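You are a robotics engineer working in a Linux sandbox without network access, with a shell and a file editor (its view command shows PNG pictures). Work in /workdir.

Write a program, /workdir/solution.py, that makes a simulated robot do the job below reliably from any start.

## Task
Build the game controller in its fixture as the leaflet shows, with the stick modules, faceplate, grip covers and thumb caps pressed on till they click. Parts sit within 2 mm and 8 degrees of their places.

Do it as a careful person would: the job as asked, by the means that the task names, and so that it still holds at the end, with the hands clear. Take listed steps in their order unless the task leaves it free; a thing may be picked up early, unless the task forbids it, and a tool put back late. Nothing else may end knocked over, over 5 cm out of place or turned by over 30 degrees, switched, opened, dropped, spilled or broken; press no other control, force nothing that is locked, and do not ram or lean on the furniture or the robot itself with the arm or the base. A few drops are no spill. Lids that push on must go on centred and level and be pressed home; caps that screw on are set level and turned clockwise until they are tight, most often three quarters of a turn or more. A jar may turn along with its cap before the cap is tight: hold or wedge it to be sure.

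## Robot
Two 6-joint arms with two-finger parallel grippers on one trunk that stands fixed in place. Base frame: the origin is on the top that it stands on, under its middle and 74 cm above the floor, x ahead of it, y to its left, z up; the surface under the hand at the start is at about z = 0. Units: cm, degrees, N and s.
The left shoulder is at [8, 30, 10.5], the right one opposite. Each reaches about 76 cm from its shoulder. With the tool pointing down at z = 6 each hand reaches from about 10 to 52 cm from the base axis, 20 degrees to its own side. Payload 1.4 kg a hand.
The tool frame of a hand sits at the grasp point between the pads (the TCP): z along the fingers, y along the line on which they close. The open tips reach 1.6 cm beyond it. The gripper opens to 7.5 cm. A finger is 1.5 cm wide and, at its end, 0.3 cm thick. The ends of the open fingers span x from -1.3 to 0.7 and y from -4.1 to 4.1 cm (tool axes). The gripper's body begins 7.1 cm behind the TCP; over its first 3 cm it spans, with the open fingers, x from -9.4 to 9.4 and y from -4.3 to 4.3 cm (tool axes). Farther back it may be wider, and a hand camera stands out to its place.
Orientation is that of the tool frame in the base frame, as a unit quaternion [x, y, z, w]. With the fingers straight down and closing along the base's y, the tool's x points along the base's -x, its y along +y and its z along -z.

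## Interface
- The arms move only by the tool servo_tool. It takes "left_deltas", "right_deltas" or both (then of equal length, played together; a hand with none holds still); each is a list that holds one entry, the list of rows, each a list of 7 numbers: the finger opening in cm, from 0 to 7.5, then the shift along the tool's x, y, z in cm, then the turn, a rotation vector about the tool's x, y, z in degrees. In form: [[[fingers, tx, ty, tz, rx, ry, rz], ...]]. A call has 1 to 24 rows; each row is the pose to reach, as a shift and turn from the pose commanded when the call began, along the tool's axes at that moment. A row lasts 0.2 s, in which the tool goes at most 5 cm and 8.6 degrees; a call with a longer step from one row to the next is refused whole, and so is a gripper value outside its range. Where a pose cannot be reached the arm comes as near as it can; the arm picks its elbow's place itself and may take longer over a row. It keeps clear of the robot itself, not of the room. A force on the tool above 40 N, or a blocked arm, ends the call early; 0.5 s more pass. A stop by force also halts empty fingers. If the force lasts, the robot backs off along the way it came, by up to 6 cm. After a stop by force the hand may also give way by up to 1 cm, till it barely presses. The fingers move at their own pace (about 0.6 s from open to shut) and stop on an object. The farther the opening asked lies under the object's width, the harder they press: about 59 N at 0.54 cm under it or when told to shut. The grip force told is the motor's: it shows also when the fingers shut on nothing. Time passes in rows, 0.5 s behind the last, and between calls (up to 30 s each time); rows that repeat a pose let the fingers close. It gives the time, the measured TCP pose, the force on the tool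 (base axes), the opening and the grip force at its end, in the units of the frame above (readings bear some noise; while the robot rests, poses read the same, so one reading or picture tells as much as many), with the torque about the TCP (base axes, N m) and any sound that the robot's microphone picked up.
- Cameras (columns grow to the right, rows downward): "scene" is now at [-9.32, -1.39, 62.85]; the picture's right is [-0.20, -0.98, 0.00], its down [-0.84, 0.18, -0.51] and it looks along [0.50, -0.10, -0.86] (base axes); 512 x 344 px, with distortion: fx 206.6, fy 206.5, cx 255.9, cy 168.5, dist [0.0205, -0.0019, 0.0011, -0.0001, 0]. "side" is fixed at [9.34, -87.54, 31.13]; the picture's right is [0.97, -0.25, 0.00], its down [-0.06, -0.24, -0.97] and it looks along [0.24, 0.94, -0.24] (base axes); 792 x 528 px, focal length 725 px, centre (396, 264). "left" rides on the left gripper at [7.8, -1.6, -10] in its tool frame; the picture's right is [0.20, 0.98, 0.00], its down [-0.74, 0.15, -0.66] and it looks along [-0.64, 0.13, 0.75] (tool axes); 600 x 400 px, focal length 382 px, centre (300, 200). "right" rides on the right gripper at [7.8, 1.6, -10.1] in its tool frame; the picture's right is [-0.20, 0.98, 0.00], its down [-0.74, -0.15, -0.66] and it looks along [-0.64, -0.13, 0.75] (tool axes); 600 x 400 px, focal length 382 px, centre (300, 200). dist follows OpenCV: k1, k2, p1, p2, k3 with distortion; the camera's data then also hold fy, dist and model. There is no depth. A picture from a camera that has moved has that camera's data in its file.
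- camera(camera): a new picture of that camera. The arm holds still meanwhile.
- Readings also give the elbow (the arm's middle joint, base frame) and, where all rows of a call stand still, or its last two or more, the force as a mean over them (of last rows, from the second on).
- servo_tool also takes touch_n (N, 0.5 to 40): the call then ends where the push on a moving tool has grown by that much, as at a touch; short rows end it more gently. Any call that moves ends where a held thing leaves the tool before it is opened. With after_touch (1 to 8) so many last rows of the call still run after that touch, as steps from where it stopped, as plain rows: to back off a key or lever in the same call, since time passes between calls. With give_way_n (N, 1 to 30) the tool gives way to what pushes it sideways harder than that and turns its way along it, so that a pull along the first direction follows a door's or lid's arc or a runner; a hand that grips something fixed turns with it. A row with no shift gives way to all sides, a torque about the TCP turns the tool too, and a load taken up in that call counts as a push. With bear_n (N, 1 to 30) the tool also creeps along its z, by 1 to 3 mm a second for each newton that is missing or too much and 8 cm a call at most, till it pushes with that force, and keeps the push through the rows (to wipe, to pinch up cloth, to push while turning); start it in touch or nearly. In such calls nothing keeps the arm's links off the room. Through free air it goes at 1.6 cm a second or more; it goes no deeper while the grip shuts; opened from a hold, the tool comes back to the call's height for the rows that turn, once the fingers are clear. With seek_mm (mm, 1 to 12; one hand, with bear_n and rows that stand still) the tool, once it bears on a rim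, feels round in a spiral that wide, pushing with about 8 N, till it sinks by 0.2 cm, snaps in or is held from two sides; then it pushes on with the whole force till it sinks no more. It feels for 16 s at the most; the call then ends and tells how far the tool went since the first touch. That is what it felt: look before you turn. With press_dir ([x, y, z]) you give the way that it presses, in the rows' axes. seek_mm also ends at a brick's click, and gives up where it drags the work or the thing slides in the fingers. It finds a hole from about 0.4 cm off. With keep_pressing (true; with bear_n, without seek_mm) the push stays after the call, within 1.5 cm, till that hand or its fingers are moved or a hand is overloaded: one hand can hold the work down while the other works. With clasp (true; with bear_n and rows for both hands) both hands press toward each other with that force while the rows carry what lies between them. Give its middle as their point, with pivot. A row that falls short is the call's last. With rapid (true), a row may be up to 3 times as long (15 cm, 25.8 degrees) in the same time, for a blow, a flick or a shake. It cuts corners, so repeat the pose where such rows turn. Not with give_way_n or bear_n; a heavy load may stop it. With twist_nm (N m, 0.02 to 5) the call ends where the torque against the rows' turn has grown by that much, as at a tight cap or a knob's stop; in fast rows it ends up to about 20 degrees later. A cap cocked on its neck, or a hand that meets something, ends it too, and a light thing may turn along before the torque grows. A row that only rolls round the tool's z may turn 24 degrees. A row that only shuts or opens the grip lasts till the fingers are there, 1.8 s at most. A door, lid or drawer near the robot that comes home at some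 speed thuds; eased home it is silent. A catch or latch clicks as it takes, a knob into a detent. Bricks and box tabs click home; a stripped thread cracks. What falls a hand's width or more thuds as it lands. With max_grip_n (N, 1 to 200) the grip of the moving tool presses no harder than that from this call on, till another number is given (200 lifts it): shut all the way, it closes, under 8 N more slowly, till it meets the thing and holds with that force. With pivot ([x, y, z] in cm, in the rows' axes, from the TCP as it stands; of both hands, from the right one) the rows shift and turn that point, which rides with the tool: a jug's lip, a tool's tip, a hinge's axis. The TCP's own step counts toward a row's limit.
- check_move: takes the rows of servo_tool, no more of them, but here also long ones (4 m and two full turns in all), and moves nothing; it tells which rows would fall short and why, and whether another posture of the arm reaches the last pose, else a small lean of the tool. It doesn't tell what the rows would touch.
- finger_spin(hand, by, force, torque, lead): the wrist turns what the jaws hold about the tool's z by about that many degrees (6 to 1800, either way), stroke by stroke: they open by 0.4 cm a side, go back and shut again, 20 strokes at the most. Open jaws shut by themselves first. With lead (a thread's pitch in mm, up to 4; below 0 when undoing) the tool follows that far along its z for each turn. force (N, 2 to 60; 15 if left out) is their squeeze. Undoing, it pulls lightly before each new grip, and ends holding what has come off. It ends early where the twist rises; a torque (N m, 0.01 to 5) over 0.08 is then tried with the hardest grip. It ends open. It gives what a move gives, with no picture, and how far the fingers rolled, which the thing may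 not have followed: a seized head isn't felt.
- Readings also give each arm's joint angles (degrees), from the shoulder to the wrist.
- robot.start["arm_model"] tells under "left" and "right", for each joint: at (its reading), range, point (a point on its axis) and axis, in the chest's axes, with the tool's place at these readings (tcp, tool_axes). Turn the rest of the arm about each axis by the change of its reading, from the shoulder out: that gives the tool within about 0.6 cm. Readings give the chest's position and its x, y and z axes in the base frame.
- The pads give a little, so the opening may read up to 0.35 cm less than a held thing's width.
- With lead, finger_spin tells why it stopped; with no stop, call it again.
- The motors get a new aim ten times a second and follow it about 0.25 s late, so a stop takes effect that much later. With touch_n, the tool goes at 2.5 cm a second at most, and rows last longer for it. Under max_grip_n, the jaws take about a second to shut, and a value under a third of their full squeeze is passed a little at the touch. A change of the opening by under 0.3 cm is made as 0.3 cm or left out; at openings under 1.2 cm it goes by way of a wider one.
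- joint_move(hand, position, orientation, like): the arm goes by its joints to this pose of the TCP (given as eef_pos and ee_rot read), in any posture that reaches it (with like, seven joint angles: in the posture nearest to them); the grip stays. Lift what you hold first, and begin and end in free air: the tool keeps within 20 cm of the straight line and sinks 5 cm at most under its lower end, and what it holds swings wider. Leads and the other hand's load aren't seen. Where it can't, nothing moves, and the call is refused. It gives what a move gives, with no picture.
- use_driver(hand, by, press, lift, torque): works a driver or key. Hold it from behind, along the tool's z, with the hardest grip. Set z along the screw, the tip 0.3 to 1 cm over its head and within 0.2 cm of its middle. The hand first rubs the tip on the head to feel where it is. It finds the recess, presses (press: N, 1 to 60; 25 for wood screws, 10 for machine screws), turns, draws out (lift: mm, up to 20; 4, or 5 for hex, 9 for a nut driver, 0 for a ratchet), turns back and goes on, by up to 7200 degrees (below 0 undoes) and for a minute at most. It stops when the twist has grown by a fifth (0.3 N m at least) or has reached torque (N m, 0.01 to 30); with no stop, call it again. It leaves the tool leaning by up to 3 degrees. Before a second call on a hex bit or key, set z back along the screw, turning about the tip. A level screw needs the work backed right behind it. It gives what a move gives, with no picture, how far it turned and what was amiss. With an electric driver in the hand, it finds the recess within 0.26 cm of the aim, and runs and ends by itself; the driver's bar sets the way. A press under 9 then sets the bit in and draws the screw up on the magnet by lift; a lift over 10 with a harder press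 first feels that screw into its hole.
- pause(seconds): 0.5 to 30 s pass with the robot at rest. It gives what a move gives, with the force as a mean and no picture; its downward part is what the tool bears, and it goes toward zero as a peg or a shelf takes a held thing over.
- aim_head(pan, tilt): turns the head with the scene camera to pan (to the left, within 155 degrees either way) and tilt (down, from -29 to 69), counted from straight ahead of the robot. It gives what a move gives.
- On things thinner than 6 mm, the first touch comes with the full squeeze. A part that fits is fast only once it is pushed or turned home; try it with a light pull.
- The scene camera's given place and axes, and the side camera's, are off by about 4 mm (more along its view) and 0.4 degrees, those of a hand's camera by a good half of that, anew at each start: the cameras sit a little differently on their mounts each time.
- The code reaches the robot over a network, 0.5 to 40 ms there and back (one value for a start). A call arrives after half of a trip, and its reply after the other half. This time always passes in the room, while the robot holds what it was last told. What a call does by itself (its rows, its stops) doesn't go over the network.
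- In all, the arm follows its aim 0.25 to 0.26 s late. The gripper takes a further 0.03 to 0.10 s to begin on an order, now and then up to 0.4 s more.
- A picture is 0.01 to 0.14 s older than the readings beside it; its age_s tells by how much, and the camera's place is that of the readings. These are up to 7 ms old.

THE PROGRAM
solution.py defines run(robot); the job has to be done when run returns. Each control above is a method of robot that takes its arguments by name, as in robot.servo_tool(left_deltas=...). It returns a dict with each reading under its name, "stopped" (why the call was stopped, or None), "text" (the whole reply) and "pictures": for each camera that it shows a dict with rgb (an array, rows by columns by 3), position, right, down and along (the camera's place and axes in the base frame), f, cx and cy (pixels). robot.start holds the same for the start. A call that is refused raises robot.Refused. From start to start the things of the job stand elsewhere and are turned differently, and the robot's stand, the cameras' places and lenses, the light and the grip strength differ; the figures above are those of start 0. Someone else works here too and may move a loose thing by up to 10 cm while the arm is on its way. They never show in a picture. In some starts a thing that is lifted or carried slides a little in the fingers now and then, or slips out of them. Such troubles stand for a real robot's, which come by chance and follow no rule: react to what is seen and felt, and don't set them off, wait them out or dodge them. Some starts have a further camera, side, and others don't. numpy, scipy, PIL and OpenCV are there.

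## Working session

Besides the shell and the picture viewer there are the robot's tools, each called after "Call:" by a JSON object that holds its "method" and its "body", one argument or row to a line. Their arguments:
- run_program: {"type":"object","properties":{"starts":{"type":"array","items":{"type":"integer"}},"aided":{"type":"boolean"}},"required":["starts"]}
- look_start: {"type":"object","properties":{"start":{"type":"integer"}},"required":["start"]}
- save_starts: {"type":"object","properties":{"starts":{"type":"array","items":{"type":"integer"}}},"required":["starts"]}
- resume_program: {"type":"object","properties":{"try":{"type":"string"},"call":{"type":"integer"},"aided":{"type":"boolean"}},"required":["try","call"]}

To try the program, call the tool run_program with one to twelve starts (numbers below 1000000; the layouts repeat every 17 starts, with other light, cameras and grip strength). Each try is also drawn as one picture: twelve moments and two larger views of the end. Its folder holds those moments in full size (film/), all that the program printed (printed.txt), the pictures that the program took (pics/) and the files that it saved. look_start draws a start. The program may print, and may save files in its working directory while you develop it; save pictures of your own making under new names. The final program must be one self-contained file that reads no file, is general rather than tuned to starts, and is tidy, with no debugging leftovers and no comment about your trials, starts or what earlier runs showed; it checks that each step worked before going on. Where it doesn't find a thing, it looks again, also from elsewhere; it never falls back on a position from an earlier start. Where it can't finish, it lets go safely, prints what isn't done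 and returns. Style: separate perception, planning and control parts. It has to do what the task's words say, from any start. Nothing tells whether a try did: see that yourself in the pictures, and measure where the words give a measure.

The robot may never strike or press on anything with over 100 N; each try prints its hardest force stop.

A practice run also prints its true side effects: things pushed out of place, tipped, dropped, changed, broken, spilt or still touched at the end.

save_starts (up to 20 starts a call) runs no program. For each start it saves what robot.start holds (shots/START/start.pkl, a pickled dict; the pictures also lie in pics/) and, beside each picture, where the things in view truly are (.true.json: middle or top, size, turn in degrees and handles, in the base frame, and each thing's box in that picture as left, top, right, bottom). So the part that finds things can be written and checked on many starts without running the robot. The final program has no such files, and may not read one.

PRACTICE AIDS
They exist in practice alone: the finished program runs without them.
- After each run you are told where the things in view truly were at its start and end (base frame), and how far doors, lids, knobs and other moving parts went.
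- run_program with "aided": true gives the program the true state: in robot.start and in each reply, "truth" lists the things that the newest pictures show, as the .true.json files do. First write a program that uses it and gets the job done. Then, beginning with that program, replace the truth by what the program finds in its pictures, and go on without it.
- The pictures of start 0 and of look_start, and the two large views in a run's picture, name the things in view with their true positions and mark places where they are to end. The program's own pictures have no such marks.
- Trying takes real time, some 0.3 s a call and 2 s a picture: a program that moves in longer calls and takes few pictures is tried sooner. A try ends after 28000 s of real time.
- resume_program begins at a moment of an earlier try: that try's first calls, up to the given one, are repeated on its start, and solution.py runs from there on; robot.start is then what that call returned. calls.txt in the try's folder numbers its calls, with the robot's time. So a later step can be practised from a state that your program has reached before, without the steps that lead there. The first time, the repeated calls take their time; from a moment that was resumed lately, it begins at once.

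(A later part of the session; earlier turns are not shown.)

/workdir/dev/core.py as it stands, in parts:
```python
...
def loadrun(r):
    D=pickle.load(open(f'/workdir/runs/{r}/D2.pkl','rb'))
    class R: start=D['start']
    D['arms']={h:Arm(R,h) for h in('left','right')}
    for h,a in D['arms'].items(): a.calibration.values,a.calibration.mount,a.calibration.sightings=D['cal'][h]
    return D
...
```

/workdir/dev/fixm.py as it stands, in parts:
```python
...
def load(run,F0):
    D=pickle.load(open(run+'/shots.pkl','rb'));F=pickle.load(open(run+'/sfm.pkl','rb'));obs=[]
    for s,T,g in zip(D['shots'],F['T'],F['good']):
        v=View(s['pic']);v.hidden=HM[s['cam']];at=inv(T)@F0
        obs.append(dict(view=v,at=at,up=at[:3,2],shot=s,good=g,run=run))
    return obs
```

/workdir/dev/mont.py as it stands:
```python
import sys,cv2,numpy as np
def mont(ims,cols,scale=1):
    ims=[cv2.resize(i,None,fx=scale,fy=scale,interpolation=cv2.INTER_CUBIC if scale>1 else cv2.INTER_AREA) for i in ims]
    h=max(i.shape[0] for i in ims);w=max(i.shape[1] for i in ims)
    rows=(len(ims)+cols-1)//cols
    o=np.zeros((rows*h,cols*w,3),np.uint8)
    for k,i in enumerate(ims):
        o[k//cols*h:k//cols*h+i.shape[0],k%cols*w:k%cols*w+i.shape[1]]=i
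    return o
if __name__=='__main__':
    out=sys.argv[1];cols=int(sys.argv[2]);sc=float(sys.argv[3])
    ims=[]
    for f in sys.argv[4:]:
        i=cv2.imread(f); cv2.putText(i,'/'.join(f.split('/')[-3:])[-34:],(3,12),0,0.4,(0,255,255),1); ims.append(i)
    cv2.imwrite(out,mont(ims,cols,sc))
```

```bash
cd /workdir; cat src/40_chain.py src/45_eyes.py
```

```text
# =====================================================================================
# Perception, part 2: the arm's kinematics, and how the true arm differs from its readings
# =====================================================================================

JOINTS = [0, 1, 3, 4, 5, 6]


def turns(axis, angles):
    """Rotation matrices about one axis."""
    cross, angles = skew(axis), np.asarray(angles)[..., None, None] * DEG
    return np.eye(3) + np.sin(angles) * cross + (1 - np.cos(angles)) * (cross @ cross)


def bearing(vectors):
    """Angle of vectors in the arm's plane, from straight up toward straight ahead."""
    return np.arctan2(vectors[..., 0], vectors[..., 2]) / DEG


class Chain:
    """A turning base, three pitch joints, a wrist and a roll. Works on stacks of poses."""

    def __init__(self, model, chest):
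        self.low, self.high = np.array(model["range"], float)[JOINTS].T
        self.zero = np.array(model["at"], float)[JOINTS]
        self.points = apply(chest, np.array(model["point"], float)[JOINTS])
        self.axes = unit(np.array(model["axis"], float)[JOINTS]) @ chest[:3, :3].T
        self.tool = chest @ pose(model["tcp"], Rotation.from_matrix(np.array(model["tool_axes"]).T).as_matrix())
        square = self.zero * (0, 1, 1, 1, 0, 0) + (0, 0, 0, 0, 90, 0)
        self.tool, self.points, self.axes = self.forward(square)
        self.zero = square
        self.wrist = self.points[5] + self.axes[5] * (self.axes[5] @ (self.points[4] - self.points[5]))

    def forward(self, q):
        """The tool's pose, and a point and the direction of each joint's axis."""
        change = np.asarray(q, float) - self.zero
        stack = change.shape[:-1]
        turn, shift = np.broadcast_to(np.eye(3), stack + (3, 3)), np.zeros(stack + (3,))
        points, axes = np.zeros(stack + (6, 3)), np.zeros(stack + (6, 3))
        for k in range(6):
            points[..., k, :], axes[..., k, :] = turn @ self.points[k] + shift, turn @ self.axes[k]
            turn = turn @ turns(self.axes[k], change[..., k])
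            shift = points[..., k, :] - turn @ self.points[k]
        tool = np.zeros(stack + (4, 4))
        tool[..., :3, :3], tool[..., :3, 3], tool[..., 3, 3] = turn @ self.tool[:3, :3], turn @ self.tool[:3, 3] + shift, 1
        return tool, points, axes

    def jacobian(self, q, point=None):
        """Shift of a point that rides with the tool, and turn, for a degree of each joint."""
        tool, points, axes = self.forward(q)
        point = tool[:3, 3] if point is None else point
        return np.vstack([np.cross(axes, point - points).T * DEG, axes.T])

    def inverse(self, tools, margin=3.0):
        """Joint angles with the elbow up, and whether they reach the poses within their ranges."""
        motion = tools @ inv(self.tool)
        wrist = motion[..., :3, :3] @ self.wrist + motion[..., :3, 3] - self.points[0]
        base = np.arctan2(wrist[..., 1], wrist[..., 0]) / DEG * self.axes[0, 2]
        back = turns(self.axes[0], -base)
        wrist, turn = (back @ wrist[..., None])[..., 0] + self.points[0], back @ motion[..., :3, :3]
        pointing = turn @ self.axes[5]
        swing = np.arcsin(np.clip(pointing[..., 1] * np.cross(self.axes[4], self.axes[5])[1], -1, 1)) / DEG
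        pitch = wrap(bearing(pointing) - bearing(self.axes[5]))
        rest = turns(self.axes[4], -swing) @ turns(self.axes[1], -pitch) @ turn @ self.axes[4]
        roll = np.arctan2(rest @ np.cross(self.axes[5], self.axes[4]), rest @ self.axes[4]) / DEG
        reach = wrist - turns(self.axes[1], pitch) @ (self.wrist - self.points[3]) - self.points[1]
        upper, lower = self.points[2] - self.points[1], self.points[3] - self.points[2]
        a, b, c = np.hypot(*upper[::2]), np.hypot(*lower[::2]), np.hypot(reach[..., 0], reach[..., 2])
        cosine = (c ** 2 - a ** 2 - b ** 2) / (2 * a * b)
        bend = np.arccos(np.clip(cosine, -1, 1))
        shoulder = bearing(reach) - np.arctan2(b * np.sin(bend), a + b * np.cos(bend)) / DEG - bearing(upper)
        elbow = bend / DEG - wrap(bearing(lower) - bearing(upper))
        q = self.zero + np.stack([base, shoulder, elbow, pitch - shoulder - elbow, swing, roll], -1)
        return q, (cosine < 0.94) & ((q > self.low + margin) & (q < self.high - margin)).all(-1)

    def joints_of(self, reply, side):
        """Joint angles that agree with both the rounded joint readings and the finer pose readings."""
        q = np.array(reply[side + "_joint angles"], float)[JOINTS]
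        jacobian, weight = self.jacobian(q), np.repeat([0.012, 0.06], 3) ** -2.0
        error = offset_between(self.forward(q)[0], read_pose(reply, side))
        return q + np.linalg.solve((jacobian.T * weight) @ jacobian + np.eye(6) / 0.03 ** 2, (jacobian.T * weight) @ error)


def read_pose(reply, side):
    return pose(reply[side + "_eef_pos"], Rotation.from_quat(reply[side + "_ee_rot"]).as_matrix())


def camera_pose(picture):
    axes = np.array([picture["right"], picture["down"], picture["along"]], float).T
    return pose(picture["position"], Rotation.from_matrix(axes).as_matrix())


def offset_between(start, end):
    """Shift and turn, in the outer axes, from one pose to another."""
    return np.r_[end[:3, 3] - start[:3, 3], rotvec(end[:3, :3] @ start[:3, :3].T)]


class Calibration:
    """Turns joint readings into the true poses of tool and camera, learnt from sightings."""

    BACKLASH = np.array([0.18, 0.06, 0.04, 0.06, 0.10, 0.09])
    BACKLASH_WIDTH = np.array([0.2, 0.6, 0.5, 0.4, 0.4, 0.4])
    BASE, ZEROS, SAG, MOUNT = slice(0, 6), slice(6, 12), slice(12, 18), slice(18, 24)
    USUAL = np.r_[np.zeros(12), 0, 0.05, 0, 0.6, 0.9, 0, np.zeros(6)]
    SPREAD = np.r_[2, 2, 0.6, 1, 1.5, 1, np.full(6, 2.0), 0, 0.03, 0.08, 0.25, 0.15, 0, 0.04, 0.04, 0.04, 0.2, 0.2, 0.2]
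    NOISE = np.array([0.04, 0.04, 0.03, 0.11, 0.11, 0.11])

    def __init__(self, chain, mount):
        self.chain, self.mount = chain, mount
        self.values = self.USUAL.copy()
        self.sightings, self.touches = [], []

    def weight_torques(self, q):
        tool, points, axes = self.chain.forward(q)
        middles = (points[..., 1:4, :] + points[..., 2:5, :]) / 2
        hand = tool[..., :3, :3] @ (-4.5, 0, -10) + tool[..., :3, 3]
        torques = np.zeros(np.shape(q))
        for carriers, newtons, centre in ((2, 12, middles[..., 0, :]), (3, 10, middles[..., 1, :]),
                                          (4, 4.5, middles[..., 2, :]), (6, 9, hand)):
            lever = (centre[..., None, :] - points) / 100
            torque = newtons * (lever[..., 0] * axes[..., 1] - lever[..., 1] * axes[..., 0])
            torques[..., :carriers] += torque[..., :carriers]
        return torques

    def base(self, values):
        foot = pose(self.chain.points[0])
        return foot @ step_of(values[self.BASE]) @ inv(foot)

    def tool(self, q, strain=0.0, values=None):
        """True tool pose at these readings; strain is by how much the aim lies beyond them."""
        values = self.values if values is None else values
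        slack = self.BACKLASH * np.tanh(strain / self.BACKLASH_WIDTH)
        true = q + values[self.ZEROS] + values[self.SAG] * self.weight_torques(q) - slack
        return self.base(values) @ self.chain.forward(true)[0]

    def camera(self, values=None):
        """The camera's pose in the tool frame."""
        return self.mount @ step_of((self.values if values is None else values)[self.MOUNT])

    def joints(self, tools, margin=4.0):
        """Readings at which the tool truly has these poses, and whether they can be reached."""
        true, reached = self.chain.inverse(inv(self.base(self.values)) @ tools, -10)
        q = true - self.values[self.ZEROS] - self.values[self.SAG] * self.weight_torques(true)
        return q, reached & ((q > self.chain.low + margin) & (q < self.chain.high - margin)).all(-1)

    def learn(self, q, strain, camera, covariance):
        """Notes a true camera pose, with its covariance in the camera's own axes."""
        whitening = np.linalg.cholesky(np.linalg.inv(covariance + spread(*self.NOISE))).T
        self.sightings = self.sightings[:30] + self.sightings[30:][-40:] + [(q, strain, inv(camera), whitening)]

    def feel(self, q, strain, height):
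        """Notes that the shut fingertips touched a surface of this height."""
        self.touches.append((q, strain, height))

    def solve(self):
        q, strain, seen, whitening = (np.array(column) for column in zip(*self.sightings))
        touch_q, touch_strain, heights = (np.array(column) for column in zip(*self.touches)) if self.touches else [None] * 3
        free = self.SPREAD > 0

        def values_of(x):
            values = self.USUAL.copy()
            values[free] += x * self.SPREAD[free]
            return values

        def residuals(x):
            values = values_of(x)
            error = seen @ self.tool(q, strain, values) @ self.camera(values)
            error = np.c_[error[:, :3, 3], rotvec(error[:, :3, :3])]
            gaps = lowest(self.tool(touch_q, touch_strain, values), FINGERTIPS) - heights if self.touches else []
            return np.r_[(whitening @ error[..., None]).ravel(), np.divide(gaps, 0.05), x]

        start = (self.values - self.USUAL)[free] / self.SPREAD[free]
        result = least_squares(residuals, start, loss="soft_l1", f_scale=2.0, max_nfev=12)
        self.values = values_of(result.x)
        return np.abs(result.fun[:6 * len(q)]).reshape(-1, 6).max(1)
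# =====================================================================================
# Perception, part 3: what the cameras tell about the hand and the fixture
# =====================================================================================

CAMERA_DOUBT = spread(0.08, 0.08, 0.08, 0.15, 0.15, 0.15)
BODY_ROW = 350


def disc(radius):
    return cv2.getStructuringElement(cv2.MORPH_ELLIPSE, (2 * radius + 1,) * 2)


def grown(mask, pixels):
    return cv2.dilate(mask.astype(np.uint8), disc(pixels)) > 0


class HandView(View):
    """A hand camera's picture, with the arm's state and the fingers masked out."""

    def __init__(self, picture, calibration, q, strain, width):
        super().__init__(picture)
        self.calibration, self.q, self.strain = calibration, q, strain
        self.fingers = fingers(width if width > 0.05 else -0.22)
        self.place()
        self.covered = Drawing(self, [(self.fingers, inv(self.mount))], (0, 0, self.width, self.height), self.up).face > 0
        self.covered[BODY_ROW:] = True
        self.hidden = grown(self.covered, 4)

    def place(self):
        self.mount = self.calibration.camera()
        self.set_camera(self.calibration.tool(self.q, self.strain) @ self.mount)

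    def set_camera(self, camera):
        self.camera, self.tool, self.up = camera, camera @ inv(self.mount), camera[2, :3]


def measure_mount(views):
    """The camera's pose in the tool frame, from the fingers' outlines at several openings."""
    expected = inv(views[0].mount)
    prior = np.linalg.inv(adjoint(inv(expected)) @ spread(0.3, 0.3, 0.3, 0.03, 0.03, 0.03) @ adjoint(inv(expected)).T)
    at = expected
    for view in views:
        view.hidden = np.zeros_like(view.covered)
        view.hidden[290:] = True
    for reach, first, last in ((24, 16, 8), (12, 8, 4), (6, 3, 2), (3, 1.5, 1)):
        edges = [Edges(view, view.fingers, at, [], view.up, np.full(3, 130.0)) for view in views]
        for edge in edges:
            edge.search(reach)
        for scale in np.geomspace(first, last, 5):
            matrix, vector = map(sum, zip(*(edge.equations(at, scale) for edge in edges)))
            at = at @ step_of(-np.linalg.solve(matrix + prior, vector + prior @ twist_of(inv(expected) @ at)))
    return inv(at), np.mean([edge.support(at) for edge in edges])


def scene_pixels(picture, points):
    """Where the head camera shows these points."""
    local = apply(inv(camera_pose(picture)), points.reshape(-1, 3))
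    lens = np.array([[picture["f"], 0, picture["cx"] - 0.5], [0, picture.get("fy", picture["f"]), picture["cy"] - 0.5], [0, 0, 1]])
    pixels = cv2.projectPoints(local, np.zeros(3), np.zeros(3), lens, np.array(picture.get("dist", np.zeros(5)), float))[0]
    return pixels.reshape(points.shape[:-1] + (2,)).astype(np.float32)


def spot_fixture(picture):
    """Rough pose of the fixture in the head camera's picture, and how well it matches."""
    cell, half = 0.5, 26
    x, y = np.mgrid[0:65:cell, -60:60:cell]
    above = cv2.remap(picture["rgb"], scene_pixels(picture, np.dstack([x, y, np.full_like(x, 1.8)])), None, cv2.INTER_LINEAR)
    view = View({"rgb": np.zeros((8 * half, 8 * half, 3)), "f": 2000 / cell, "cx": 4 * half, "cy": 4 * half})
    overhead = pose((0, 0, 500), np.array([[0, 1, 0], [1, 0, 0], [0, 0, -1]]))

    def features(image):
        light = np.log(image.astype(np.float32) + 10)
        return np.dstack([light.mean(2), 2 * (light[..., 2] - light[..., 0])])

    best = (-1.0, None)
    for yaw in range(-180, 180, 5):
        drawing = Drawing(view, [(FIXTURE, overhead @ flat(yaw=yaw))], (0, 0, 8 * half, 8 * half), overhead[:3, 2])
        painted = np.where(drawing.face[..., None] > 0, drawing.paints[drawing.face], TABLE)
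        pattern = cv2.resize(painted, None, fx=0.25, fy=0.25, interpolation=cv2.INTER_AREA)
        _, score, _, (column, row) = cv2.minMaxLoc(cv2.matchTemplate(features(above), features(pattern), cv2.TM_CCOEFF_NORMED))
        if score > best[0]:
            best = (score, flat(x[row, 0] + (half - 0.5) * cell, y[0, column] + (half - 0.5) * cell, 0, yaw))
    return best[1], best[0]


def search_fixture(view, fixture):
    """Fit of the bare fixture to a picture whose camera pose is known only roughly."""
    expected = inv(view.camera) @ fixture
    fits = [Fit(view, FIXTURE, aimed(view, expected, shift), spread(2, 2, 2, 6, 6, 6), view.up, stages=((20, 12, 6),) + Fit.ROUGH)
            for shift in likely_shifts(view, FIXTURE, expected, view.up, 120, 3)]
    best = max(fits, key=lambda fit: fit.support)
    return Fit(view, FIXTURE, best.at, spread(2, 2, 2, 6, 6, 6), view.up, stages=Fit.ROUGH)
```

```bash
cd /workdir; cat src/50_space.py src/60_arm.py
```

```text
# =====================================================================================
# Planning, part 1: the room that the arms have
# =====================================================================================

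DOWN = np.diag([-1.0, 1.0, -1.0])
CELL, CORNER, CELLS = 0.1, np.array([-15.0, -80.0]), (950, 1600)
TALL = 60.0


def cells_of(points, size=CELL):
    index = ((points[..., :2] - CORNER) / size).astype(int)
    return tuple(np.clip(index[..., k], 0, round(CELLS[k] * CELL / size) - 1) for k in (0, 1))


def raise_to(heights, mesh, at):
    """Raises a height map to the top of a mesh."""
    above = 1000.0
    view = View({"rgb": np.zeros((1, 1, 3)), "f": above / CELL, "cx": 0.0, "cy": 0.0})
    rows, columns = cells_of(apply(at, mesh.points))
    x0, x1, y0, y1 = rows.min(), rows.max() + 1, columns.min(), columns.max() + 1
    camera = pose((*(CORNER + CELL * np.array([x0, y0])), above), np.array([[0, 1, 0], [1, 0, 0], [0, 0, -1]]))
    drawing = Drawing(view, [(mesh, inv(camera) @ at)], (0, 0, y1 - y0, x1 - x0), camera[2, :3])
    top = above - drawing.depth(drawing.face, np.dstack(np.mgrid[:x1 - x0, :y1 - y0][::-1]))
    heights[x0:x1, y0:y1] = np.maximum(heights[x0:x1, y0:y1], top)


def finger_points():
    points = []
    for z in (TIP, 1.2, 0.8, 0.3, -0.3, -1.2, -2.2, -3.3, -5.2, -7.6):
        back, front, inner, outer = (np.interp(z, FINGER_SECTIONS[:, 0], column) for column in FINGER_SECTIONS.T[1:])
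        count = 2 + int((front - back) / (0.35 if z > -1 else 1.2))
        points += [(x, y, z) for x in np.linspace(back, front, count) for y in (inner, outer)]
    return np.array(points)


FINGER_POINTS = finger_points()
BODY_POINTS = np.array([(x, y, z) for z in (-7.1, -10.0, -13.0) for x in np.linspace(-9.4, 9.4, 7) for y in (-4.3, 0, 4.3)])


def hand_points(opening):
    one = FINGER_POINTS + (0, opening / 2, 0)
    return np.vstack([one, one * (1, -1, 1)])


def keeps_off_itself(arm, joints, tools):
    """Whether camera, wrist and fingers keep their distances from the arm's base and upper arm."""
    points = carried(tools, np.array([arm.calibration.mount[:3, 3], (-4.5, 0, -9), (-4.5, 0, -16),
                                      (0, 2, 0), (0, -2, 0), (-8, 3, -7), (-8, -3, -7)]))
    clear = True
    for a, b, least in ((joints[..., :1, :] * (1, 1, 0), joints[..., :1, :] + (0, 0, 4), (10, 9, 9, 9, 9, 9, 9)),
                        (joints[..., 1:2, :], joints[..., 2:3, :], (7.6, 13.5, 13.5, 8, 8, 8, 8))):
        share = np.clip(((points - a) * (b - a)).sum(-1) / ((b - a) ** 2).sum(-1), 0, 1)
        clear = clear & (np.linalg.norm(points - a - share[..., None] * (b - a), axis=-1) > least).all(-1)
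    return clear


class Space:
    """A height map of the table, grown by the margins for fingers, hand and links."""

    def __init__(self, heights):
        coarse = heights.reshape(CELLS[0] // 5, 5, CELLS[1] // 5, 5).max((1, 3))
        self.close = cv2.dilate(heights, disc(2)), CELL
        self.near = cv2.dilate(coarse, disc(2)), 5 * CELL
        self.far = cv2.dilate(coarse, disc(9)), 5 * CELL

    @staticmethod
    def over(layer, points):
        """How far the lowest of each set of points is above a layer."""
        heights, size = layer
        return (points[..., 2] - heights[cells_of(points, size)]).min(-1)

    def bulk_is_clear(self, arm, q, tools):
        """Whether the hand's body and the links keep off the things and the arm's own base."""
        joints = arm.chain.forward(q)[1]
        links = np.concatenate([joints[..., 2:, :], (joints[..., 1:3, :] + joints[..., 2:4, :]) / 2], -2)
        return ((self.over(self.near, carried(tools, BODY_POINTS)) > 1.0) & (self.over(self.far, links) > 5.0)
                & keeps_off_itself(arm, joints, tools))

    def is_free(self, arm, q, points, margin=1.2):
        """Whether the arm, with these points in its hand, has room to travel at these readings."""
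        tools = arm.calibration.tool(q)
        return self.bulk_is_clear(arm, q, tools) & (self.over(self.near, carried(tools, points)) > margin)

    def route(self, arm, goal, points):
        """Joint waypoints to a goal through free air, or None."""
        def raised(q, height):
            lifted, reached = arm.calibration.joints(flat(z=height) @ arm.calibration.tool(q))
            return [lifted] if reached else []

        def drawn_in(q):
            return [np.r_[q[0], arm.park[1:5], q[5]]]

        ways = [[]] + [raised(arm.q, height) + raised(goal, height) for height in (2, 4, 8)]
        ways += [drawn_in(arm.q), drawn_in(goal), drawn_in(arm.q) + drawn_in(goal)]
        ways += [raised(arm.q, 3) + drawn_in(arm.q) + drawn_in(goal) + raised(goal, 3)]
        for way in ways:
            stops = np.array([arm.q, *way, goal])
            path = np.vstack([np.linspace(a, b, 2 + int(np.abs(b - a).max() / 1.5)) for a, b in zip(stops, stops[1:])])
            places = arm.calibration.tool(path)[:, :3, 3]
            from_ends = np.minimum(*(np.linalg.norm(places - places[k], axis=1) for k in (0, -1)))
            if (self.is_free(arm, path, points, np.minimum(from_ends / 3, 1.5)) | (from_ends < 1.0)).all():
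                return list(stops[1:])
        return None


def robot_heights(arm, fixture):
    """Height map with the fixture, the head's post and the other arm at its base."""
    heights = np.zeros(CELLS, np.float32)
    raise_to(heights, FIXTURE, fixture)
    for radius, height, x, y in ((5.5, TALL, 0, 0), (7.5, 1.5, 0, 0), (13.0, TALL, *(arm.chain.points[0, :2] * (1, -1)))):
        raise_to(heights, post(radius, 0, height, STEEL), flat(x, y))
    return heights


def attitudes(yaws, pitches, rolls=(0,)):
    """Tool orientations: turned from pointing down, and leaning away from the camera by the pitch."""
    return np.array([rot((0, 0, yaw)) @ rot((0, -pitch, 0)) @ rot((roll, 0, 0)) @ DOWN
                     for yaw in yaws for pitch in pitches for roll in rolls])


def viewpoints(arm, space, point, distances, turns, row=0.18):
    """Readings and tool poses at which the hand's camera has a point in front of the fingers."""
    sight = apply(arm.calibration.camera(), np.outer(distances, unit(np.array([0.0, -row, 1.0]))))
    tools = np.tile(np.eye(4), (len(turns), len(sight), 1, 1))
    tools[..., :3, :3] = turns[:, None]
    tools[..., :3, 3] = point - sight @ np.swapaxes(turns, 1, 2)
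    q, reached = arm.calibration.joints(tools.reshape(-1, 4, 4))
    q, tools = q[reached], tools.reshape(-1, 4, 4)[reached]
    free = space.is_free(arm, q, hand_points(7.5)[::3])
    return q[free], tools[free]
# =====================================================================================
# Control, part 1: moving one soft arm whose joints stick and slip
# =====================================================================================


class Trouble(Exception):
    """A step did not go as planned."""


class Arm:
    """Commands are made in joint space, where friction can be allowed for joint by joint."""

    DRAG = np.array([0.52, 1.17, 0.92, 0.67, 0.72, 0.66])
    BREAKAWAY = np.array([0.85, 1.85, 1.45, 0.9, 0.9, 0.8])
    YIELD = np.array([0.55, 0.7, 0.75, 0.52, 0.5, 0.5])

    def __init__(self, robot, side):
        start = robot.start
        self.robot, self.side = robot, side
        self.chain = Chain(start["arm_model"][side], pose(start["chest position"], np.array(start["chest axes"]).T))
        self.calibration = Calibration(self.chain, inv(read_pose(start, side)) @ camera_pose(start["pictures"][side]))
        self.bias = np.array([0.0, -0.1, -0.2, 0.1, 0.0, 0.0])
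        self.breakaway = np.array([self.BREAKAWAY, self.BREAKAWAY])
        self.opening = float(start[side + "_grip_width"])
        self.park = np.array([37.0 * np.sign(self.chain.points[0, 1]) * self.chain.axes[0, 2], -5.0, 100.0, 80.0, 90.0, 0.0])
        self.read(start)
        self.aim = self.q.copy()

    def read(self, reply):
        self.reply = reply
        self.q = self.chain.joints_of(reply, self.side)
        self.width = reply[self.side + "_grip_width"]
        self.force = np.array(reply[self.side + "_contact_force"], float)

    def tool(self):
        return self.calibration.tool(self.q, self.strain())

    def strain(self):
        return self.aim - self.q - self.bias

    def rest(self):
        """Makes the robot's own aim the pose that it has, so that rows can be counted from there."""
        target = self.chain.forward(self.q)[0]
        self.aim = self.q.copy()
        self.read(self.robot.joint_move(hand=self.side, position=target[:3, 3].tolist(),
                                        orientation=Rotation.from_matrix(target[:3, :3]).as_quat().tolist()))

    def rows(self, aims):
        steps = inv(self.chain.forward(self.aim)[0]) @ self.chain.forward(aims)[0]
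        return np.c_[np.full(len(steps), self.opening), steps[:, :3, 3], rotvec(steps[:, :3, :3])].tolist()

    def send(self, aims, **options):
        """Plays joint aims, one a row, and returns the replies' text."""
        aims, text = np.array(aims), ""
        for first in range(0, len(aims), 24):
            part = aims[first:first + 24]
            self.read(self.robot.servo_tool(**{self.side + "_deltas": [self.rows(part)]}, rapid=True, **options))
            self.aim, text = part[-1], text + self.reply["text"]
            if self.reply["stopped"] or "out of reach" in self.reply["text"]:
                self.recover()
                raise Trouble("the %s arm was stopped: %s" % (self.side, text))
        return text

    def recover(self):
        """After a stop, when the robot's aim is no longer known: rises, and takes a new aim."""
        up = read_pose(self.reply, self.side)[2, :3]
        rows = [[self.opening, *(up * height), 0.0, 0.0, 0.0] for height in (1.0, 2.0, 3.0, 3.0)]
        self.read(self.robot.servo_tool(**{self.side + "_deltas": [rows]}))
        self.rest()

    def look(self):
        picture = self.robot.camera(camera=self.side)["pictures"][self.side]
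        return HandView(picture, self.calibration, self.q, self.strain(), self.width)

    def follow(self, waypoints, speed=4.0, hold=2):
        """Goes through joint waypoints, leading each joint by its friction, and ends unstrained."""
        aims, q, sense = [], self.q, np.zeros(6)
        for goal in waypoints:
            tools = self.chain.forward(q + np.linspace(0, 1, 5)[:, None] * (goal - q))[0]
            length = np.linalg.norm(np.diff(tools[:, :3, 3], axis=0), axis=1).sum()
            count = int(1.3 * max(length / speed, np.abs(goal - q).max() / (2.5 * speed))) + 2
            share = np.linspace(0, 1, count + 1)
            path = q + (share - 0.6 * np.sin(2 * np.pi * share) / (2 * np.pi))[:, None] * (goal - q)
            for before, after in zip(path, path[1:]):
                sense = np.clip(sense + (after - before) / 0.15, -1, 1)
                aims.append(after + self.bias + self.DRAG * sense)
            q = goal
        self.send(aims + aims[-1:] * hold + [q + self.bias])

    def nudge(self, change):
        """Small joint steps, made by a short pull beyond each joint's breakaway."""
        before, sense, moving = self.q, np.sign(change), change != 0
        way = (sense > 0).astype(int), np.arange(6)
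        pull = sense * self.breakaway[way] + change / self.YIELD
        self.send([before + self.bias + pull, before + self.bias + change])
        missing = np.clip((change - (self.q - before)) * sense / self.YIELD, -0.3, 0.3)
        self.breakaway[way] += np.where(moving, 0.35 * missing, 0)
        self.breakaway = np.clip(self.breakaway, 0.4 * self.BREAKAWAY, 2.2 * self.BREAKAWAY)
```

```bash
cd /workdir; cat dev/exp/x.py dev/exp/e10.py dev/core.py dev/mk2.sh; ls runs shots/0 shots/0/pics
```

```text
T00=time.time()
def keep(view,tag,store):
    store.append(dict(tag=tag,pic=dict(rgb=view.rgb,f=view.f,cx=view.centre[0]+.5,cy=view.centre[1]+.5),camera=view.camera.copy(),mount=view.mount.copy(),q=view.q.copy(),strain=view.strain.copy(),width=view.opening,side=view.side))
def look(arm,tag,store):
    v=arm.look();v.opening=arm.width;v.side=arm.side;keep(v,tag,store);return v
def go(arm,space,q,speed=4.):
    way=space.route(arm,q,hand_points(7.5)[::3])
    if way is None: raise Trouble('no route')
    arm.follow(way,speed)
def calibrate(arm,space,fixture,store,count=10):
    cal=arm.calibration;views=[];fits=[]
    centre=apply(fixture,(0.5,0,2))
    turns=attitudes(range(0,360,15),range(-30,46,15),(-20,0,20))
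    for k in range(count):
        q,tools=viewpoints(arm,space,centre,(26,) if k<2 else (17,21,26),turns)
        cams=tools@cal.camera();steep=-cams[:,2,2]
        ok=(tools[:,2,3]>(9 if k<2 else 5))&(steep>(.55 if k==0 else .45))
        if not ok.any(): ok=(tools[:,2,3]>(9 if k<2 else 5))&(steep>=steep.max()-.15)
        q,steep=q[ok],steep[ok]
        if k==0: sc=steep*100-np.abs(q[:,5])*.3-np.abs(q[:,4]-90)*.3
        else: sc=np.min([np.linalg.norm((q-v.q)*(1,1,1,1,1,.35),axis=1) for v in views],0)+30*steep
        for i in np.argsort(-sc)[:20]:
            arm.opening=(7.5,4.5,1.5)[k%3] if k else 7.5
            try: go(arm,space,q[i]);break
            except Trouble as e: print(str(e)[:20],str(e)[-150:])
        v=look(arm,'cal',store);f=search_fixture(v,fixture)
        views.append(v);fits.append(f)
        if f.support>.45:
            cal.learn(v.q,v.strain,fixture@inv(f.at),adjoint(f.at)@f.covariance@adjoint(f.at).T);cal.solve()
    cal.mount,sup=measure_mount(views)
    res=cal.solve()
    print(arm.side,'sup',round(min(f.support for f in fits),2),'mount',round(sup,2),'res',res.max().round(1),cal.values[:6].round(2))
    return views
def setup(robot,store,count=10):
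    arms={h:Arm(robot,h) for h in('left','right')}
    fixture,score=spot_fixture(robot.start['pictures']['scene'])
    spaces={}
    for h,a in arms.items():
        H=robot_heights(a,fixture);H=np.maximum(H,2.3)
        i=cells_of(fixture[:3,3]+(21,0,0))[0];H[i:]=np.maximum(H[i:],(np.arange(CELLS[0]-i)*CELL*2.2)[:,None])
        H[:,cells_of(np.array([0,56.,0]))[1]:]=TALL
        spaces[h]=Space(H);a.rest();a.follow([a.park])
    for h,a in arms.items():
        calibrate(a,spaces[h],fixture,store,count);a.opening=7.5;go(a,spaces[h],a.park)
    return arms,fixture,spaces

def home(a,space):
    a.opening=7.5
    try: go(a,space,a.park)
    except Trouble: a.follow([a.park])
def closeups(a,space,c,name,S,n,dists=(12,13.5,15,17,20)):
    cal=a.calibration;turns=attitudes(range(0,360,15),range(-40,51,10),(-25,0,25))
    q,tools=map(np.concatenate,zip(*[viewpoints(a,space,c,dists,turns,row) for row in(.2,.38)]))
    if not len(q): return
    cams=tools@cal.camera();d=cams[:,:3,3]-c;dist=np.linalg.norm(d,axis=1);d=unit(d);ch=[]
    for k in range(n):
        sc=(np.min([np.linalg.norm(d-d[i],axis=1) for i in ch],0) if ch else d[:,2])-.05*dist-(d[:,2]<.35)
        ch.append(sc.argmax())
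    a.opening=7.5
    while ch:
        i=min(ch,key=lambda i:np.abs(q[i]-a.q).max());ch.remove(i)
        try: go(a,space,q[i]);look(a,dict(name=name,centre=c),S)
        except Trouble as e: print(name,str(e)[:20],str(e)[-80:])
def run(robot):
    np.set_printoptions(precision=2,suppress=True,linewidth=250)
    S=[];L=[];TR=[];arms,fixture,spaces=setup(robot,S,16)
    try:
      things={}
      def upd():
        tr=robot.camera(camera='scene').get('truth',[]);TR.append((len(S),tr))
        return tr
      print(str(upd())[:600])
      for h,spots in(('left',[(15,10),(20,5),(48,25),(45,35),(25,42),(32,38),(22,0),(22,12),(30,46),(27.5,-6),(37,2.5)]),('right',[(20,-45),(22,-18),(22,0),(48,-20),(30,-43),(50,-36),(17,-42),(27.5,-6),(37,-14.8)])):
        a=arms[h];cal=a.calibration;a.opening=0.
        for n,(x,y) in enumerate(spots):
            yaw=np.degrees(np.arctan2(y-a.chain.points[0,1],x-6));r=np.hypot(y-a.chain.points[0,1],x-6)
            R=attitudes([yaw+(0,40,-40)[n%3]*(r<35)],[15 if r>38 else (5,20,-10)[n%3]])[0];T=pose((x,y,0),R)
            deck=.99*(abs(y+6)<10 and 25<x<39)
            low=lambda T:apply(T,hand_points(0))[:,2].min()
            T=flat(z=deck-low(T))@T
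            try:
                go(a,spaces[h],cal.joints(flat(z=5)@T)[0])
                a.follow([cal.joints(flat(z=z)@T)[0] for z in(2,.4)],2.)
                q0=a.q.copy();aim=a.aim.copy();zs=[]
                per=-a.chain.jacobian(q0)[2,1];d=np.array([0,1,0,0,0,0.])
                for depth in(.4,.7,1.,1.3):
                    a.send([aim+d*(a.DRAG[1]+depth/per)]*2);zs.append((a.q.copy(),a.strain()))
                a.send([a.q+a.bias]*2);zs.append((a.q.copy(),a.strain()));L.append((h,deck,zs))
                a.follow([cal.joints(flat(z=z)@T)[0] for z in(2,5)],2.)
            except Trouble as e: print(h,x,y,str(e)[:20],str(e)[-150:])
        home(a,spaces[h])
      P={'battery':(43.4,-12.3,.5),'board':(41.6,17.2,1.8),'motor':(19.7,21.7,.7),'shoulder':(41.1,28.2,1.1),'motor2':(26.4,32.1,.7),'shoulder2':(50,6.1,.8),'yellow':(42.1,-2.3,.9),'red':(20.4,-33.1,.9),'blue':(31.4,-22.1,1.3),'green':(30.3,-28.2,1.3),'pad':(43,-6.2,1),'centre':(45,-17.5,.8),'faceplate':(40.9,-29.2,1.5),'orange module':(46.7,-.8,1.1),'orange cap':(18,-6.2,.9),'left cover':(33.8,20.7,1.4),'purple module':(18,-14,1.1),'purple cap':(50,-12,.9),'right cover':(11,-9,1)}
      for h in('left','right'):
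        a=arms[h]
        for name,c in P.items():
            c=np.array(c)+(1,0,0)
            if (c[1]>-4)==(h=='left'):
                big=name in('board','faceplate')
                closeups(a,spaces[h],c,name,S,10 if big else 4 if name in('red','blue','green','yellow','purple cap') else 7,(15,17,20) if big else(12,13.5,15,17,20))
        closeups(a,spaces[h],np.array([35,-6+(23 if h=='left' else -23),.4]),'tray',S,4,(26,32))
        home(a,spaces[h]);upd()
    finally:
      pickle.dump(dict(S=S,L=L,TR=TR,fixture=fixture,start={k:v for k,v in robot.start.items()},cal={h:(a.calibration.values,a.calibration.mount,a.calibration.sightings) for h,a in arms.items()}),open('D.pkl','wb'));print(time.time()-T00,len(S))
import glob,pickle,sys,os,time,json
for _f in sorted(glob.glob('/workdir/src/*.py')):
    exec(compile(open(_f).read(),_f,'exec'))
np.set_printoptions(precision=3,suppress=True,linewidth=200)
from mont import mont
def camT(p): return pose(p['position'],Rotation.from_matrix(np.array([p['right'],p['down'],p['along']]).T).as_matrix())
def meas(r,h): return pose(r[h+'_eef_pos'],Rotation.from_quat(r[h+'_ee_rot']).as_matrix())
def overlay(view,E,at,zoom=2,box=None,gain=200,gamma=.7,size=None):
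    if box is None: box=(0,0,view.width,view.height)
    x0,y0,x1,y1=box
    if size: zoom=size/max(x1-x0,y1-y0)
    M=np.array([[zoom,0,-(x0-.5)*zoom-.5],[0,zoom,-(y0-.5)*zoom-.5]])
    im=cv2.warpAffine(view.rgb[...,::-1].copy(),M,(int((x1-x0)*zoom),int((y1-y0)*zoom)),flags=cv2.INTER_CUBIC)
    im=(255*np.clip(im/gain,0,1)**gamma).astype(np.uint8)
    for e,a in zip(E,at):
        if not len(e.edge): continue
        p=view.project(apply(a,e.points))@M[:,:2].T+M[:,2]
        w=e.residuals(a,1.5)[1]/np.maximum(e.weight,1e-6) if hasattr(e,'found') else np.ones(len(p))
        for q,ww in zip(p,w): cv2.circle(im,tuple(int(v) for v in q*8),8,(0,255,0) if ww>.35 else (0,0,255),-1,cv2.LINE_AA,3)
    return im[::-1,::-1].copy()
def loadrun(r):
    D=pickle.load(open(f'/workdir/runs/{r}/D2.pkl','rb'))
    class R: start=D['start']
    D['arms']={h:Arm(R,h) for h in('left','right')}
    for h,a in D['arms'].items(): a.calibration.values,a.calibration.mount,a.calibration.sightings=D['cal'][h]
    return D
def hv(D,s):
    return HandView(s['pic'],D['arms'][s['side']].calibration,s['q'],s['strain'],s['width'])
#!/bin/bash
(cat /workdir/src/*.py; echo "import pickle,time,sys,os"; for f in "$@"; do cat /workdir/dev/exp/$f.py; done) > /workdir/solution.py
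runs:
002_start3
003_start0
004_start0
005_start0
005_start1
006_start0
006_start6
006_start9
007_start0
007_start9
008_start0
008_start9
009_start0
009_start9
010_start9
011_start9
012_start0
012_start9
013_start0
014_start0
015_start0
015_start17
015_start34

shots/0:
pics
start.pkl

shots/0/pics:
000_left.json
000_left.png
000_left.true.json
000_right.json
000_right.png
000_right.true.json
000_scene.json
000_scene.png
000_scene.true.json
000_side.json
000_side.png
000_side.true.json
```

```bash
cd /workdir; cat dev/mont.py; cat dev/litfit.py | head -60; ls dev/v | head -50; ls runs/015_start0; python3 -c "
import json
d=json.load(open('shots/0/pics/000_scene.true.json'))
print(type(d)); 
for t in (d if isinstance(d,list) else d.get('things',d)): print(t)
" | cut -c1-220
```

```text
import sys,cv2,numpy as np
def mont(ims,cols,scale=1):
    ims=[cv2.resize(i,None,fx=scale,fy=scale,interpolation=cv2.INTER_CUBIC if scale>1 else cv2.INTER_AREA) for i in ims]
    h=max(i.shape[0] for i in ims);w=max(i.shape[1] for i in ims)
    rows=(len(ims)+cols-1)//cols
    o=np.zeros((rows*h,cols*w,3),np.uint8)
    for k,i in enumerate(ims):
        o[k//cols*h:k//cols*h+i.shape[0],k%cols*w:k%cols*w+i.shape[1]]=i
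    return o
if __name__=='__main__':
    out=sys.argv[1];cols=int(sys.argv[2]);sc=float(sys.argv[3])
    ims=[]
    for f in sys.argv[4:]:
        i=cv2.imread(f); cv2.putText(i,'/'.join(f.split('/')[-3:])[-34:],(3,12),0,0.4,(0,255,255),1); ims.append(i)
    cv2.imwrite(out,mont(ims,cols,sc))
from core import *
import ast
PATH='/workdir/src/20_models.py'
LIT=re.compile(r'(?<![\w.])\d+\.\d{3}(?!\d)')
class Lit:
    def __init__(s,funcs,call):
        s.src=open(PATH).read();L=s.src.split('\n');s.spans=[];code='';s.p=[]
        for n in ast.parse(s.src).body:
            if isinstance(n,ast.FunctionDef) and n.name in funcs:
                a=sum(len(l)+1 for l in L[:n.lineno-1]);b=sum(len(l)+1 for l in L[:n.end_lineno])
                def sub(m):
                    s.spans.append((a+m.start(),a+m.end()));s.p.append(float(m[0]));return f'P[{len(s.p)-1}]'
                code+=LIT.sub(sub,s.src[a:b])+'\n'
        s.ns=dict(globals());exec(code,s.ns);s.p=np.array(s.p);s.p0=s.p.copy();s.call=call
    def build(s,p,arg=None): s.ns['P']=p;s.ns['A']=arg;return eval(s.call,s.ns)
    def write(s):
        t=s.src
        for (a,b),v in sorted(zip(s.spans,s.p),reverse=True): t=t[:a]+'%.3f'%v+t[b:]
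        open(PATH,'w').write(t)
CAMW=np.linalg.inv(spread(.05,.05,.04,.12,.12,.1))
def bundle(lit,groups,scheds=((6,3,2),(4,2,1.5),(3,1.3,1),(3,1.2,1)),prior=.15,fixed=False,spacing=2.):
    """groups: dict(at world pose, W 6x6 prior, arg, views[, others, ground]); each view gets own camera error"""
    n=len(lit.p)
    for g in groups:
        g.setdefault('at0',g['at'].copy());g.setdefault('d',[np.eye(4) for v in g['views']])
    for reach,s0,s1 in scheds:
        cache={}
        for g in groups:
            a=g.get('arg')
            if a not in cache:
                m=lit.build(lit.p,a);cache[a]=m,np.array([(lit.build(lit.p+1e-3*e,a).edges-m.edges)/1e-3 for e in np.eye(n)]) if not fixed else np.zeros((n,)+m.edges.shape)
            m,Dm=cache[a];g['E']=[];g['D']=[];g['mesh']=m
            for v,d in zip(g['views'],g['d']):
                C=d@inv(v.camera)
                E=Edges(v,m,C@g['at'],[(o,C@T) for o,T in g.get('others',[])],v.up,g.get('ground',TABLE),spacing)
                if len(E.edge)>5: E.search(reach)
                g['E'].append(E);g['D'].append(Dm[:,E.edge,0]*(1-E.share)+Dm[:,E.edge,1]*E.share)
        for sc in np.geomspace(s0,s1,4):
            N=n+6*len(groups);A=np.zeros((N,N));b=np.zeros(N);A[:n,:n]=np.eye(n)/prior**2;b[:n]=(lit.p-lit.p0)/prior**2;back=[];sq=sw=0
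            for k,g in enumerate(groups):
                ix=np.r_[:n,n+6*k:n+6*k+6];gi=ix[n:];A[np.ix_(gi,gi)]+=g['W'];b[gi]+=g['W']@twist_of(inv(g['at0'])@g['at'])
                for j,(v,E,Dv) in enumerate(zip(g['views'],g['E'],g['D'])):
                    if len(E.edge)<=5: continue
                    at=g['d'][j]@inv(v.camera)@g['at'];d,w,sl=E.residuals(at,sc);w=w*spacing/4/.5**2
                    Jg=np.c_[sl,np.cross(E.points,sl)*DEG];Jc=Jg@adjoint(inv(at));Jp=np.c_[np.einsum('knj,nj->nk',Dv,sl),Jg]
                    Hi=np.linalg.inv((Jc.T*w)@Jc+CAMW);B=(Jc.T*w)@Jp;gg=(Jc.T*w)@d+CAMW@twist_of(g['d'][j])
                    A[np.ix_(ix,ix)]+=(Jp.T*w)@Jp-B.T@Hi@B;b[ix]+=(Jp.T*w)@d-B.T@Hi@gg;back.append((g,j,ix,Hi,B,gg));sq+=w@d**2;sw+=w.sum()
            x=-np.linalg.solve(A,b);lit.p+=x[:n]
            for k,g in enumerate(groups): g['at']=g['at']@step_of(x[n+6*k:n+6*k+6])
            for g,j,ix,Hi,B,gg in back:
                g['d'][j]=step_of(-Hi@(gg+B@x[ix]))@g['d'][j];g['E'][j].points=g['E'][j].points+np.einsum('k,knj->nj',x[:n],g['D'][j])
    sup=[E.support(d@inv(v.camera)@g['at']) for g in groups for v,E,d in zip(g['views'],g['E'],g['d']) if len(E.edge)>5]
    return np.sqrt(sq/sw),np.mean(sup),np.sqrt(np.diag(np.linalg.inv(A)))[:n]
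def colours(groups):
    acc={}
    for g in groups:
        for v,d in zip(g['views'],g['d']):
            at=d@inv(v.camera)@g['at'];m=g['mesh'];w=v.window(apply(at,m.points),2)
            if w[2]<=w[0] or w[3]<=w[1]: continue
            dr=Drawing(v,[(m,at)],w,v.up);im=v.rgb[w[1]:w[3],w[0]:w[2]]*gain(v)/dr.shades[dr.face][...,None];P=dr.paints[dr.face]
a.png
b.png
mask.png
D.pkl
D2.pkl
calls.txt
film
film.png
pics
printed.txt
solution.py
<class 'dict'>
{'name': 'battery pack', 'centre': [43.4, -12.3, 0.5], 'size': [4.6, 3.0, 0.9], 'yaw': -24.0, 'tilt': 0, 'foot_top_z': [0.0, 0.9], 'box': [250, 126, 260, 137]}
{'name': 'main circuit board', 'centre': [41.6, 17.2, 1.8], 'size': [14.4, 4.4, 1.0], 'yaw': -90.0, 'tilt': 0, 'foot_top_z': [1.3, 2.3], 'box': [158, 138, 198, 155]}
{'name': 'rumble motor', 'centre': [19.7, 21.7, 0.7], 'size': [1.6, 2.1, 1.5], 'yaw': 141.0, 'tilt': 0, 'foot_top_z': [0.0, 1.5], 'box': [162, 202, 171, 208]}
{'name': 'shoulder button', 'centre': [41.1, 28.2, 1.1], 'size': [2.4, 1.3, 1.6], 'yaw': -147.0, 'tilt': 24, 'foot_top_z': [-0.1, 2.4], 'box': [144, 150, 151, 156]}
{'name': 'rumble motor', 'centre': [26.4, 32.1, 0.7], 'size': [1.6, 2.1, 1.5], 'yaw': 128.0, 'tilt': 0, 'foot_top_z': [0.0, 1.5], 'box': [129, 189, 138, 196]}
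{'name': 'shoulder button', 'centre': [50.0, 6.1, 0.8], 'size': [2.4, 1.3, 1.6], 'yaw': 97.0, 'tilt': 0, 'foot_top_z': [0.0, 1.6], 'box': [203, 123, 210, 129]}
{'name': 'yellow face button', 'centre': [42.1, -2.3, 0.9], 'size': [1.1, 1.1, 1.8], 'yaw': -110.0, 'tilt': 0, 'foot_top_z': [0.0, 1.8]}
{'name': 'red face button', 'centre': [20.4, -33.1, 0.9], 'size': [1.1, 1.1, 1.8], 'yaw': -147.0, 'tilt': 0, 'foot_top_z': [0.0, 1.8]}
{'name': 'blue face button', 'centre': [31.4, -22.1, 1.3], 'size': [1.1, 1.1, 1.8], 'yaw': 135.0, 'tilt': 0, 'foot_top_z': [0.4, 2.2]}
{'name': 'green face button', 'centre': [30.3, -28.2, 1.3], 'size': [1.1, 1.1, 1.8], 'yaw': 12.0, 'tilt': 0, 'foot_top_z': [0.4, 2.2]}
{'name': 'direction pad', 'centre': [43.0, -6.2, 1.0], 'size': [2.6, 2.6, 2.0], 'yaw': 174.0, 'tilt': 0, 'foot_top_z': [0.0, 2.0], 'box': [236, 130, 243, 136]}
{'name': 'centre button', 'centre': [45.0, -17.5, 0.8], 'size': [1.8, 0.9, 1.6], 'yaw': 21.0, 'tilt': 0, 'foot_top_z': [0.0, 1.6], 'box': [265, 122, 270, 129]}
{'name': 'white faceplate', 'centre': [40.9, -29.2, 1.5], 'size': [15.8, 5.7, 2.1], 'yaw': -90.0, 'tilt': 0, 'foot_top_z': [0.4, 2.5], 'box': [279, 117, 322, 138]}
{'name': 'orange stick module', 'centre': [46.7, -0.8, 1.1], 'size': [2.4, 2.1, 2.2], 'yaw': -163.0, 'tilt': 0, 'foot_top_z': [0.0, 2.2], 'box': [221, 126, 228, 134]}
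{'name': 'orange thumb cap', 'centre': [18.0, -6.2, 0.9], 'size': [1.8, 1.8, 1.8], 'yaw': 178.0, 'tilt': 0, 'foot_top_z': [0.0, 1.8], 'box': [250, 188, 256, 194]}
{'name': 'left grip cover', 'centre': [33.8, 20.7, 1.4], 'size': [3.6, 3.8, 1.9], 'yaw': 116.0, 'tilt': 0, 'foot_top_z': [0.4, 2.3], 'box': [164, 160, 176, 173]}
```

View /workdir/shots/0/pics/000_scene.png

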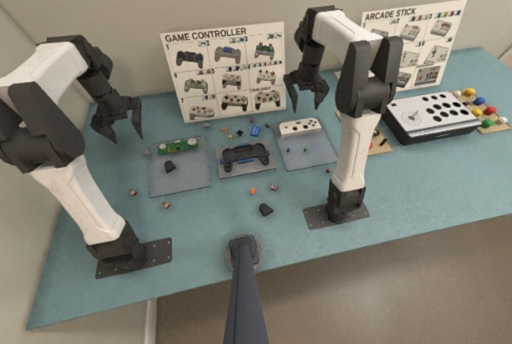

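```bash
cd /workdir/dev; sed -n 60,91p litfit.py; cat > t.py <<'E'
from core import *
ims=[]
for r in('015_start0','015_start34'):
    D=loadrun(r)
    T=[s for s in D['S'] if isinstance(s['tag'],dict) and s['tag']['name']=='tray']
    print(len(T),[s['camera'][:3,3].round() for s in T])
    ims+=[T[0]['pic']['rgb'][::-1,::-1,::-1].copy(),T[4]['pic']['rgb'][::-1,::-1,::-1].copy()]
a=D['arms']['left'];print(a.chain.low,a.chain.high,a.chain.points,a.chain.tool,a.chain.wrist)
cv2.imwrite('v/a.png',mont(ims,2))
E
python3 t.py
```

```text
            dr=Drawing(v,[(m,at)],w,v.up);im=v.rgb[w[1]:w[3],w[0]:w[2]]*gain(v)/dr.shades[dr.face][...,None];P=dr.paints[dr.face]
            for c in np.unique(m.colours,axis=0):
                k=cv2.erode(((P==c).all(2)&(dr.face>0)&~v.hidden[w[1]:w[3],w[0]:w[2]]).astype(np.uint8),np.ones((3,3)))>0
                if k.sum()>5: acc.setdefault(tuple(int(x) for x in c),[]).append(np.median(im[k],0))
    for c,v in acc.items(): print('   colour',c,np.median(v,0).round(),'sd',np.std(np.log(np.mean(v,1))).round(2))
def gain(v):
    if not hasattr(v,'gain'):
        p=v.smooth[::4,::4][~v.hidden[::4,::4]];l=np.log(p+1);k=(l[:,1]-l[:,0]>.06)&(l[:,1]-l[:,0]<.42)&(np.abs(l[:,1]-l[:,2])<.16)&(p[:,1]>60)
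        v.gain=TABLE/np.median(p[k],0) if k.sum()>200 else np.ones(3)
    return v.gain
def show(groups,size=260,cols=7,maxn=14,f='v/a.png'):
    o=[]
    for g in groups:
        for v,E,d in zip(g['views'],g['E'],g['d']):
            at=d@inv(v.camera)@g['at'];p=v.project(apply(at,g['mesh'].points));c=(p.min(0)+p.max(0))/2;r=np.ptp(p,axis=0).max()/2+6
            o.append(overlay(v,[E],[at],box=(c[0]-r,c[1]-r,c[0]+r,c[1]+r),size=size))
    o=o[::max(1,len(o)//maxn)][:maxn]
    if f: cv2.imwrite(f,mont(o,cols))
    return o
UP=np.linalg.inv(spread(1,1,.03,.2,.2,20));FREE=np.linalg.inv(spread(1,1,1,20,20,20))
RUNS={}
def views(r,names):
    if r not in RUNS: RUNS[r]=loadrun(r)
    D=RUNS[r];return [hv(D,s) for s in D['S'] if (s['tag']['name'] if isinstance(s['tag'],dict) else s['tag']) in names]
R3=['015_start0','015_start17','015_start34'];OFF={R3[0]:(.72,-.2),R3[1]:(.72,-.2),R3[2]:(-.3,.3)}
def group(r,names,x,y,z,yaw,arg=None,W=UP,**k): return dict(at=flat(x+OFF[r][0],y+OFF[r][1],z,yaw),W=W,arg=arg,views=views(r,names),**k)
def work(funcs,call,G,write=True,**k):
    lit=Lit(funcs,call);bundle(lit,G,((14,8,4),(10,6,3),(6,3,2)),fixed=True)
    rms,sup,sd=bundle(lit,G,**k);print(call,'rms',rms.round(2),'sup',sup.round(2),' '.join(f'{a:.2f}>{b:.3f}'+('?' if s>.02 else '') for a,b,s in zip(lit.p0,lit.p,sd)))
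    colours(G)
    if write: lit.write()
    return lit
8 [array([12.,  8., 10.]), array([37., 18., 26.]), array([19., 24., 20.]), array([26., 40., 10.]), array([ 33., -29.,  26.]), array([ 21., -49.,  10.]), array([ 14., -27.,  16.]), array([25., -7., 10.])]
8 [array([37., 17., 27.]), array([12.,  8., 10.]), array([19., 24., 20.]), array([26., 39., 10.]), array([25., -7., 10.]), array([ 14., -27.,  16.]), array([ 33., -29.,  26.]), array([ 21., -49.,  10.])]
[-148.  -88.    2.  -88.    2. -118.] [173. 118. 175.  88. 178. 118.] [[ 6.    29.98   6.4  ]
 [ 8.    29.979 10.49 ]
 [19.071 29.981 34.46 ]
 [44.252 29.984 35.91 ]
 [48.172 29.98  28.49 ]
 [44.202 29.985 24.98 ]] [[-1.    -0.    -0.004 39.753]
 [-0.     1.     0.    29.984]
 [ 0.004  0.    -1.    11.898]
 [ 0.     0.     0.     1.   ]] [44.217 29.984 28.507]
```

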